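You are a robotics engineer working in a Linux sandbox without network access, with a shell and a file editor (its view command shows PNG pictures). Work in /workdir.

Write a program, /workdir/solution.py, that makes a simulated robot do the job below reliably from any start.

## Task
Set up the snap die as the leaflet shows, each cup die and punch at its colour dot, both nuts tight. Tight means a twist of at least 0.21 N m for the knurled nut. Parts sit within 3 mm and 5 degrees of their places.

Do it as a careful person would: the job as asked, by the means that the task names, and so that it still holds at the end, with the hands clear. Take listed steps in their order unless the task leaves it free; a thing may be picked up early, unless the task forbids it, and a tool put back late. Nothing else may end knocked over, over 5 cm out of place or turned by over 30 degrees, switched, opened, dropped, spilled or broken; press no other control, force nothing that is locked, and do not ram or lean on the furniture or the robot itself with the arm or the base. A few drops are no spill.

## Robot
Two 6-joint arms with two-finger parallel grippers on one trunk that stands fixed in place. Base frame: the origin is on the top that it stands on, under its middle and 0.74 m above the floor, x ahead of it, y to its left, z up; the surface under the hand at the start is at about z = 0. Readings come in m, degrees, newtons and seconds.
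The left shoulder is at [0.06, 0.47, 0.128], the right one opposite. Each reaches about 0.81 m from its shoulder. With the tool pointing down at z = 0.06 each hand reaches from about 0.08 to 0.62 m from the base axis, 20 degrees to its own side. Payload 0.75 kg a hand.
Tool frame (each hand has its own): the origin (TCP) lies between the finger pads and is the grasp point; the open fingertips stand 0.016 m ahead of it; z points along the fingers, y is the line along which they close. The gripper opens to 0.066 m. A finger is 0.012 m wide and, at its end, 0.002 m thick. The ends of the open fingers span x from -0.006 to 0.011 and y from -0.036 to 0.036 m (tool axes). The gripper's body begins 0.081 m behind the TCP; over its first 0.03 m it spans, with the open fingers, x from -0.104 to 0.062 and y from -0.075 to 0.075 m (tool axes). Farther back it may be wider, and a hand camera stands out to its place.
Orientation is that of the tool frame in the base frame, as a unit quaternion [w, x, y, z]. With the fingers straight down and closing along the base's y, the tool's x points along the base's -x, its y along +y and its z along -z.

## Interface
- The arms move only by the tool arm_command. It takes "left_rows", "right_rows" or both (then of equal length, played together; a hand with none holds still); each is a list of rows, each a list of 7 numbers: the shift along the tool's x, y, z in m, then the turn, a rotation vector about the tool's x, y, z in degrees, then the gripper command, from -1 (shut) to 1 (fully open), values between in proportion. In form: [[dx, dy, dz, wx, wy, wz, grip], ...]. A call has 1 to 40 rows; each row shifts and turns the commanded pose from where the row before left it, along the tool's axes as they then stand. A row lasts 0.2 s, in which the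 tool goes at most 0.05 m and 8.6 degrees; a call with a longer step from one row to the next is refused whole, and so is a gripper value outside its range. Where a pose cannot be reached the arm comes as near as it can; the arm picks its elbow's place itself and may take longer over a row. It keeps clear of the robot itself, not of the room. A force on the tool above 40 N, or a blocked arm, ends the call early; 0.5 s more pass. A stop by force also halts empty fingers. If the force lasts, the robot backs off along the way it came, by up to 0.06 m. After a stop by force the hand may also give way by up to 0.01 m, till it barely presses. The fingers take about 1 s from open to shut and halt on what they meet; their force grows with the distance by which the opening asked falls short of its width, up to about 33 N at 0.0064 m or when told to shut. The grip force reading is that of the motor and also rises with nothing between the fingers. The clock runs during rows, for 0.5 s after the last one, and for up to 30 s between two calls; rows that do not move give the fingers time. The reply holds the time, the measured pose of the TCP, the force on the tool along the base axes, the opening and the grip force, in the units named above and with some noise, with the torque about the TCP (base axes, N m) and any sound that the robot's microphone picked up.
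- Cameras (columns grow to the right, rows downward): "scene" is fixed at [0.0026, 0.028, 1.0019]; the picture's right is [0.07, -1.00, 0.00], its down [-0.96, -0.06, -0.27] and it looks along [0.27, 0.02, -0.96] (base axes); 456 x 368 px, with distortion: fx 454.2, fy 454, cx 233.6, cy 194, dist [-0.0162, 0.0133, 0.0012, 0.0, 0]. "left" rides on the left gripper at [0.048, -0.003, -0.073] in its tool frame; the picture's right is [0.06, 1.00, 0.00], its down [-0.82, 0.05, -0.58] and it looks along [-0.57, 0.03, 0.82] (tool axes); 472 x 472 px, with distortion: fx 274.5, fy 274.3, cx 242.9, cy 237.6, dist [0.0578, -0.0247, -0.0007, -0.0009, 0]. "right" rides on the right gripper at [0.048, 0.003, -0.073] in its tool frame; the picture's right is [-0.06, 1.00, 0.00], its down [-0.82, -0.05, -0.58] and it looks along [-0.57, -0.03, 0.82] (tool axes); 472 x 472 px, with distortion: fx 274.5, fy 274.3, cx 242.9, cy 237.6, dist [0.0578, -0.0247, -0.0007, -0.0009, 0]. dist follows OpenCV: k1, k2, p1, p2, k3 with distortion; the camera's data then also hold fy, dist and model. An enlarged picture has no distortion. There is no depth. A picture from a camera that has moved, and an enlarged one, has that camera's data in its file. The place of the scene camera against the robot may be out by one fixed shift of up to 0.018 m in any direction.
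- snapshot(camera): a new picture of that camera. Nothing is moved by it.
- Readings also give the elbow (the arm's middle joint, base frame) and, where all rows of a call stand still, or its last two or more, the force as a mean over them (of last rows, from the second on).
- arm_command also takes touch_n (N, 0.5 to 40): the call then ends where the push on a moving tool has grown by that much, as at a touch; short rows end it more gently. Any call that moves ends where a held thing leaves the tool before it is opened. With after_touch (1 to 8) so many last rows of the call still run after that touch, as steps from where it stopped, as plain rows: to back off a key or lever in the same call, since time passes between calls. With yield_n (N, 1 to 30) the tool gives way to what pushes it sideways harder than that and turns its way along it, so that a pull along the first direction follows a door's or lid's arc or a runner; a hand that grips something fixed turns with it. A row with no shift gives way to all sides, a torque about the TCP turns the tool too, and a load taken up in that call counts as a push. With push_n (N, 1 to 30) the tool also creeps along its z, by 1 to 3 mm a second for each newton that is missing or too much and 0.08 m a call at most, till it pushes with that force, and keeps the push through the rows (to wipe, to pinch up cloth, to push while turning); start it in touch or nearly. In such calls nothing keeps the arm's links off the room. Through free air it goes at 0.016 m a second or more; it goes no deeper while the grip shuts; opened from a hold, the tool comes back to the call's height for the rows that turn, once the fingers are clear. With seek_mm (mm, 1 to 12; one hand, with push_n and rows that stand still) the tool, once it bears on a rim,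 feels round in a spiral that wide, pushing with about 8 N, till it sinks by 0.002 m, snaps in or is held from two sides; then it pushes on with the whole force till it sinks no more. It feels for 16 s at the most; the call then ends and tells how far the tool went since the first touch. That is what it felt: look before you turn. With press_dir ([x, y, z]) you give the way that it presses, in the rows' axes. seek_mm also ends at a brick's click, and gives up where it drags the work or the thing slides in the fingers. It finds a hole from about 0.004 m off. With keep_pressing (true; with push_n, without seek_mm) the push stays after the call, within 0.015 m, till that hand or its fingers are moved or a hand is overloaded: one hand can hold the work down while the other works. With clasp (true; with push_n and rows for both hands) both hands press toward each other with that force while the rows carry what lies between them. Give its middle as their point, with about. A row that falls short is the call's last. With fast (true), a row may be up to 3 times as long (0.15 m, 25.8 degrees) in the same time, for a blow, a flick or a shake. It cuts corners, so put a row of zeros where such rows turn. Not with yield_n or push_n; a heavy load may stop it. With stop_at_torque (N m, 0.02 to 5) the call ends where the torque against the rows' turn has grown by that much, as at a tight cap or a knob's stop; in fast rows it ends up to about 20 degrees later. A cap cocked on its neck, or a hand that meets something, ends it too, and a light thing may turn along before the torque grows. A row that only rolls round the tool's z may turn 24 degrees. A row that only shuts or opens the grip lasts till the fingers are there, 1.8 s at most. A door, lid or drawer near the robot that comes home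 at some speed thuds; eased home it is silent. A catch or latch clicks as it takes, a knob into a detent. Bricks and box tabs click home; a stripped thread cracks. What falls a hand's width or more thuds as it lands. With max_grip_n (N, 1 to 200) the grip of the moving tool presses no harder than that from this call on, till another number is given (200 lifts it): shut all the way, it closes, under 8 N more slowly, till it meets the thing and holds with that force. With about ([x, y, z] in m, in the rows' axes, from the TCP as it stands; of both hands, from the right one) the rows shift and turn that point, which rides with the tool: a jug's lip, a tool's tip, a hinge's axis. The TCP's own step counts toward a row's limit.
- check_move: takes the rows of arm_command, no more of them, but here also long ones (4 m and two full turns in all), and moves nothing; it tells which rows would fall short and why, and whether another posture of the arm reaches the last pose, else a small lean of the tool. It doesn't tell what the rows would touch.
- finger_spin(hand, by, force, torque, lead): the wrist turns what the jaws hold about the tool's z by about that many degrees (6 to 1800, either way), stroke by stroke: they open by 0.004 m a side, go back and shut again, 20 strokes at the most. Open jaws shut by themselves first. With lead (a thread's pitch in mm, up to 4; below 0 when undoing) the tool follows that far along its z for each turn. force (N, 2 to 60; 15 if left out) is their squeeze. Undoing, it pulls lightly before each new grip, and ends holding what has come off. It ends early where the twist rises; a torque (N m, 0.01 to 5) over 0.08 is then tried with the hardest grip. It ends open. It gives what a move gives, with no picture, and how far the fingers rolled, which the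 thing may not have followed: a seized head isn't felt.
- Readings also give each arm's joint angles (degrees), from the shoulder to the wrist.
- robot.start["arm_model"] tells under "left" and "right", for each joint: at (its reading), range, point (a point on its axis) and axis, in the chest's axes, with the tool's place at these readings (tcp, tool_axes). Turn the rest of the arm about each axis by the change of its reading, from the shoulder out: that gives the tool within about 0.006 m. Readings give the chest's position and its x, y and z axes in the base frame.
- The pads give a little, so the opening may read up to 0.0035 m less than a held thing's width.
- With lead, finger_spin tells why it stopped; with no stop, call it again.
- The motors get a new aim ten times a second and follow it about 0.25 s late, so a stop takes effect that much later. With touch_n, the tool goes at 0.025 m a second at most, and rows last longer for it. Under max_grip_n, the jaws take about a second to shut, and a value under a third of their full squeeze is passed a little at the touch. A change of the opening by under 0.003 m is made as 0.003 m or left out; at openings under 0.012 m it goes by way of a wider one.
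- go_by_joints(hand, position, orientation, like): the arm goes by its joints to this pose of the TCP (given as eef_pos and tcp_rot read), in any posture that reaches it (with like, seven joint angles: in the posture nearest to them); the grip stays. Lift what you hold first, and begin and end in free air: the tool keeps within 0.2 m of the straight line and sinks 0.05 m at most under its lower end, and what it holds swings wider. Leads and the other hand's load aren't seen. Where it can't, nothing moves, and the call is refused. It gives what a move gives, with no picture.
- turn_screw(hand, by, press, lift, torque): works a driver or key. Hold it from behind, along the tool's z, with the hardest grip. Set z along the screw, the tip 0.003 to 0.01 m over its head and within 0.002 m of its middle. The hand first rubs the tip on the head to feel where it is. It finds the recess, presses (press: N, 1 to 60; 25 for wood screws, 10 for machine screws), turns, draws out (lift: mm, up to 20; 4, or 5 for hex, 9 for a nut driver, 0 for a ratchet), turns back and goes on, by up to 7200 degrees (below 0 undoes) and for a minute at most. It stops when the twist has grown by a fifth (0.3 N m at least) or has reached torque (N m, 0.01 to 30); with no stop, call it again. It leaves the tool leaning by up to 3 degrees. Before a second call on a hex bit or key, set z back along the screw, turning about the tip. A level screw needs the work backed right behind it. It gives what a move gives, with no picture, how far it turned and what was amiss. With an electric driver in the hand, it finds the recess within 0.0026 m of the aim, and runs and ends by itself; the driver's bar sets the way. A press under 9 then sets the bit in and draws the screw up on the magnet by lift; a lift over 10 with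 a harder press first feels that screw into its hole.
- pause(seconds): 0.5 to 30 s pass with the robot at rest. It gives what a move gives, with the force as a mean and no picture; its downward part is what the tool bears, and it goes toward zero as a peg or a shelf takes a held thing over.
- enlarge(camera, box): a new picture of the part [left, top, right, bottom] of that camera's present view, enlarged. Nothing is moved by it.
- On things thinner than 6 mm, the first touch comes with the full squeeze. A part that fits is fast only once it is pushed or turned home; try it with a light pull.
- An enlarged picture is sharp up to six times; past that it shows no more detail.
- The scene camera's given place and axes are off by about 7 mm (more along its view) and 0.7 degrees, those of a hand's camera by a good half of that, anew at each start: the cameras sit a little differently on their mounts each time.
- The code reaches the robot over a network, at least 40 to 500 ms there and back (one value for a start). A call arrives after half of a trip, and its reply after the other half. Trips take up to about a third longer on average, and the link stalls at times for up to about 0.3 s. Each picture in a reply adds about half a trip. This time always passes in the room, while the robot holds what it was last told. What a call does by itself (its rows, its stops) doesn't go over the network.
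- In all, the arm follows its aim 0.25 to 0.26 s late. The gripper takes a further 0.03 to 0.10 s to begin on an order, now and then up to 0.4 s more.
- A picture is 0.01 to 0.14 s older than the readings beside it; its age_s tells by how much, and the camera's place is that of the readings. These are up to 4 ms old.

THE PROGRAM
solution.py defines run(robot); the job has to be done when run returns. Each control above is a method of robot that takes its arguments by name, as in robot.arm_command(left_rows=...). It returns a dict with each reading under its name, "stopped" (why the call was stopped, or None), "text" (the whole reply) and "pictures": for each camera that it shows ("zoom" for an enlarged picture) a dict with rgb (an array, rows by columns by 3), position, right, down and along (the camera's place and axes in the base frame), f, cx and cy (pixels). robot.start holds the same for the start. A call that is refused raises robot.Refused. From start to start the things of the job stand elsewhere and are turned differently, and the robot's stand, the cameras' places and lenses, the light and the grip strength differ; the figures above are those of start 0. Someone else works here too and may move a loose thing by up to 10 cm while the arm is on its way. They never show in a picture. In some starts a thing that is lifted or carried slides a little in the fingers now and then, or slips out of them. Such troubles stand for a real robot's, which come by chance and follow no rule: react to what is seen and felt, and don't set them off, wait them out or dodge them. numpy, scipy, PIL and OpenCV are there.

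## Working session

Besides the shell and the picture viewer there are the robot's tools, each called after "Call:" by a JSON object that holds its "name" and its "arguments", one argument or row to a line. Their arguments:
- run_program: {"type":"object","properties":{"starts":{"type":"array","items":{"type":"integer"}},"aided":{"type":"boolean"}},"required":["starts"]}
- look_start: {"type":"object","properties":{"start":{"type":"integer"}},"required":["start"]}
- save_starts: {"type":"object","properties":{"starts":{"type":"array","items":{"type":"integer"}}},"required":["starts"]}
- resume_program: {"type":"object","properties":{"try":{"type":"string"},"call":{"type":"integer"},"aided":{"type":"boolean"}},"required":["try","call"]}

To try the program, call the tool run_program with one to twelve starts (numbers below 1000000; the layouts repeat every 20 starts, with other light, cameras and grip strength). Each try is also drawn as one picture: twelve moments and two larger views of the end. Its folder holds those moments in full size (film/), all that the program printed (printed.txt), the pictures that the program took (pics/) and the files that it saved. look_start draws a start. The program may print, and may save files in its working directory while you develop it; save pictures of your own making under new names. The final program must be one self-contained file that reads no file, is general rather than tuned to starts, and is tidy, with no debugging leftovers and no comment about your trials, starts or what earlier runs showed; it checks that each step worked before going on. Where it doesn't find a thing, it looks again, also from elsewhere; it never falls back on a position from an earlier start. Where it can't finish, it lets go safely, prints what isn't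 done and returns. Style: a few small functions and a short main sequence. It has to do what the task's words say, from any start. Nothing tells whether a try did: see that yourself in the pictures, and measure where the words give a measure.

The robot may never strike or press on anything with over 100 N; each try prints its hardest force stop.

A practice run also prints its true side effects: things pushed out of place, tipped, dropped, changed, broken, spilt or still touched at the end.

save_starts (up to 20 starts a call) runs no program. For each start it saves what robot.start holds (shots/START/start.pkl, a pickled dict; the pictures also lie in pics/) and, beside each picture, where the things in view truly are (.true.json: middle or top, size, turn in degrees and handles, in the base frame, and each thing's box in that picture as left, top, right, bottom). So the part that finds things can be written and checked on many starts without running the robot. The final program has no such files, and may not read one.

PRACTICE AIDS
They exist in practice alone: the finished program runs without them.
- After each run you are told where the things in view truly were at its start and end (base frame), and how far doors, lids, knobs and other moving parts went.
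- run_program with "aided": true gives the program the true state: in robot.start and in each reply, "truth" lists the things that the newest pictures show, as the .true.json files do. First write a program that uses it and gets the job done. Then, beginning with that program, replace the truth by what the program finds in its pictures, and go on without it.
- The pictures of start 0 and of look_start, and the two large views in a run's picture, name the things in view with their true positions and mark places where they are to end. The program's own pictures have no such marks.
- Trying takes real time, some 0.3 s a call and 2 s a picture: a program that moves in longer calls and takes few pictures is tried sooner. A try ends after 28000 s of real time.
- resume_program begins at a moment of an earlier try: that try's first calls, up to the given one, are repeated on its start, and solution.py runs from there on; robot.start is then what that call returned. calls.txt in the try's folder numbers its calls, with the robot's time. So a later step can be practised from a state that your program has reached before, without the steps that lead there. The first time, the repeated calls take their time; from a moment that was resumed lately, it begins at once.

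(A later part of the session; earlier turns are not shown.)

View /workdir/v/end_d.png

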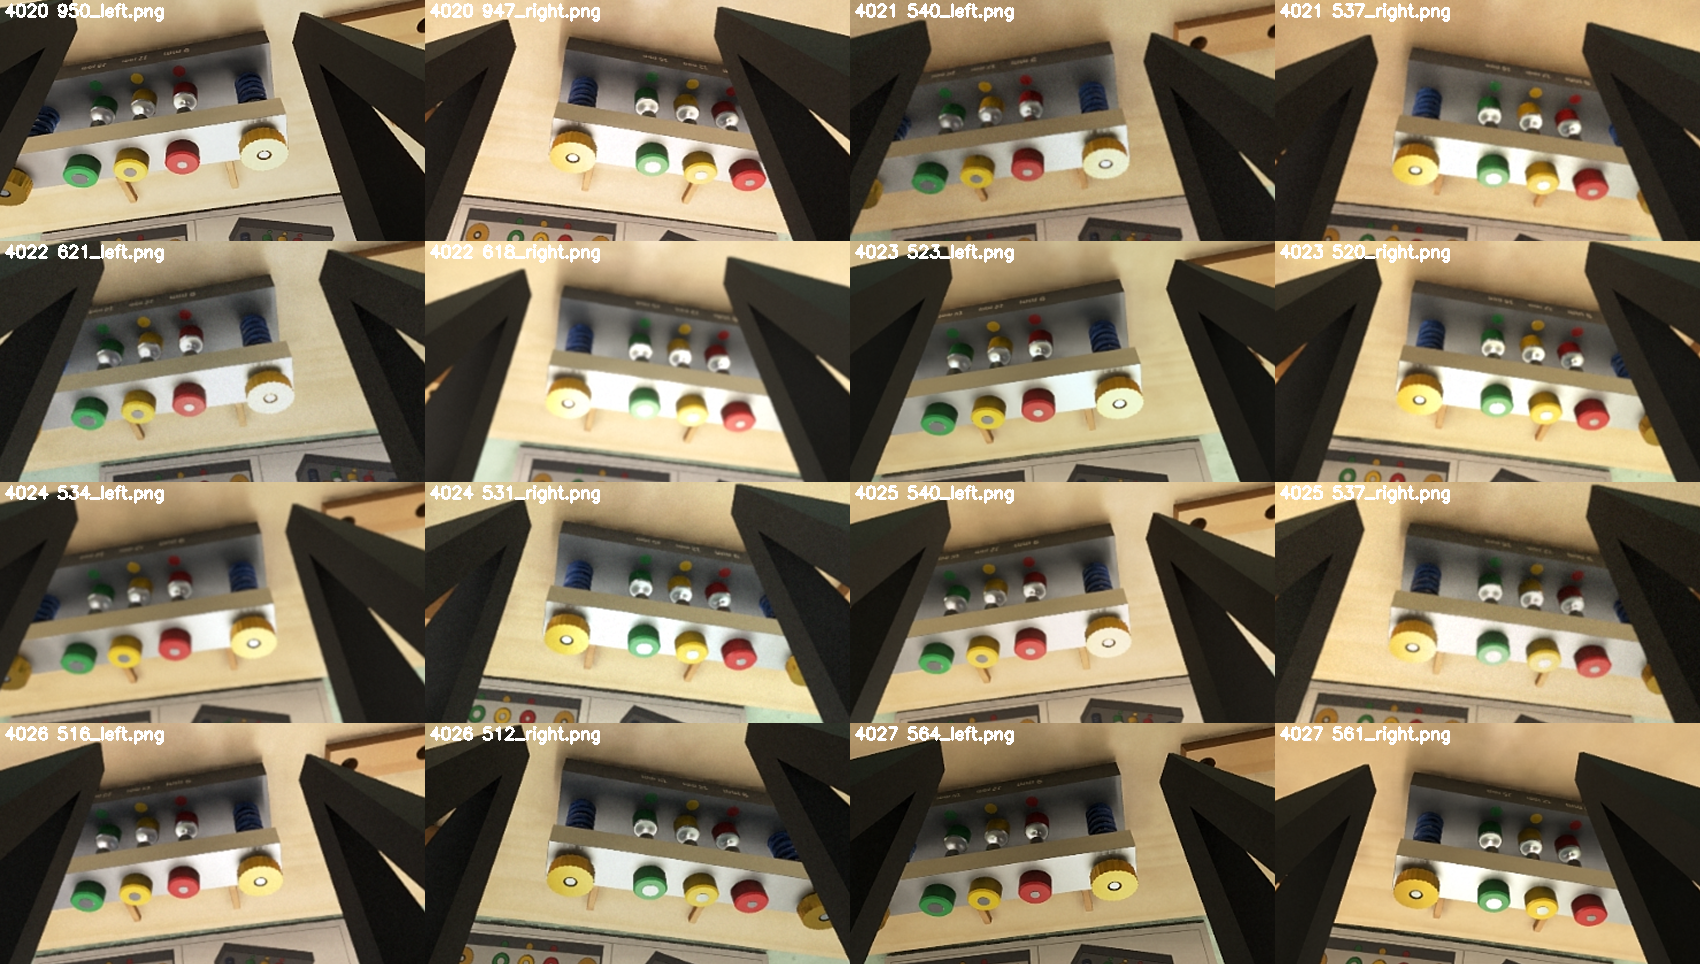

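View /workdir/v/end_e.png

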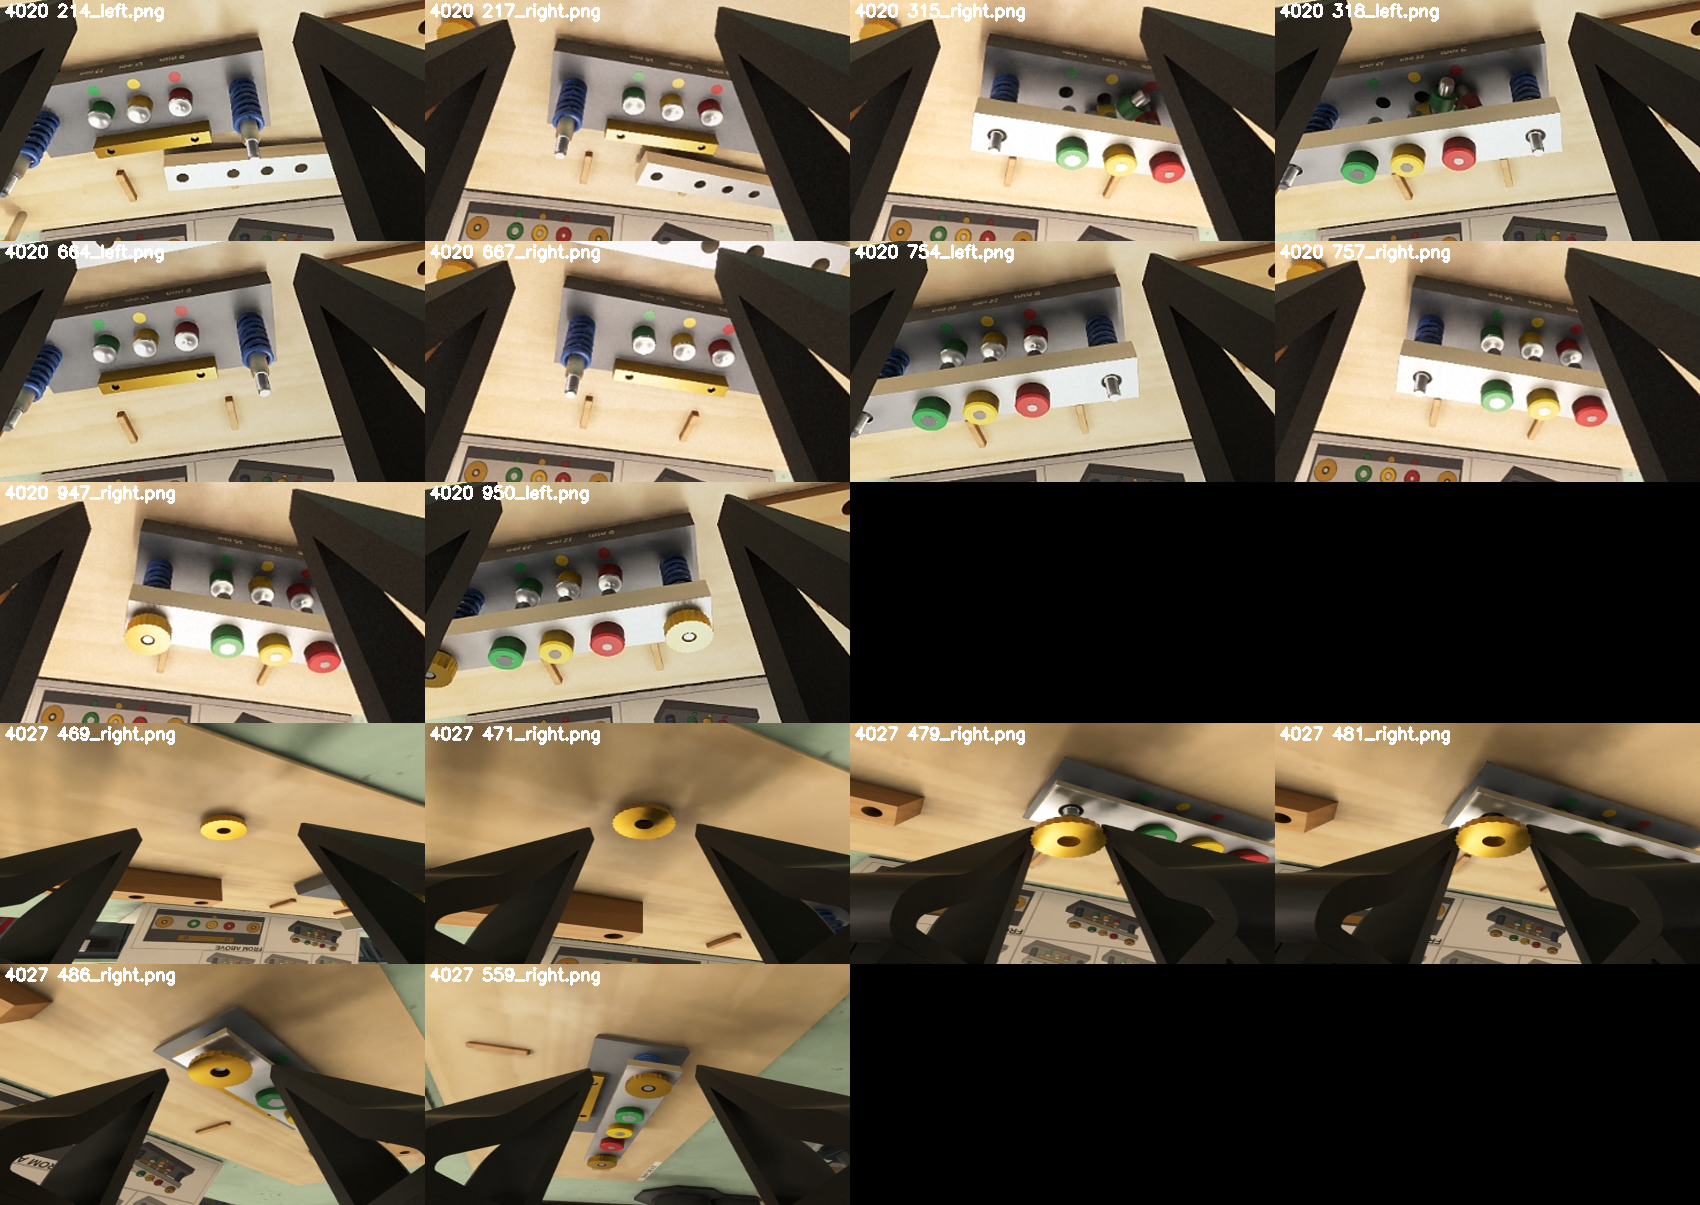

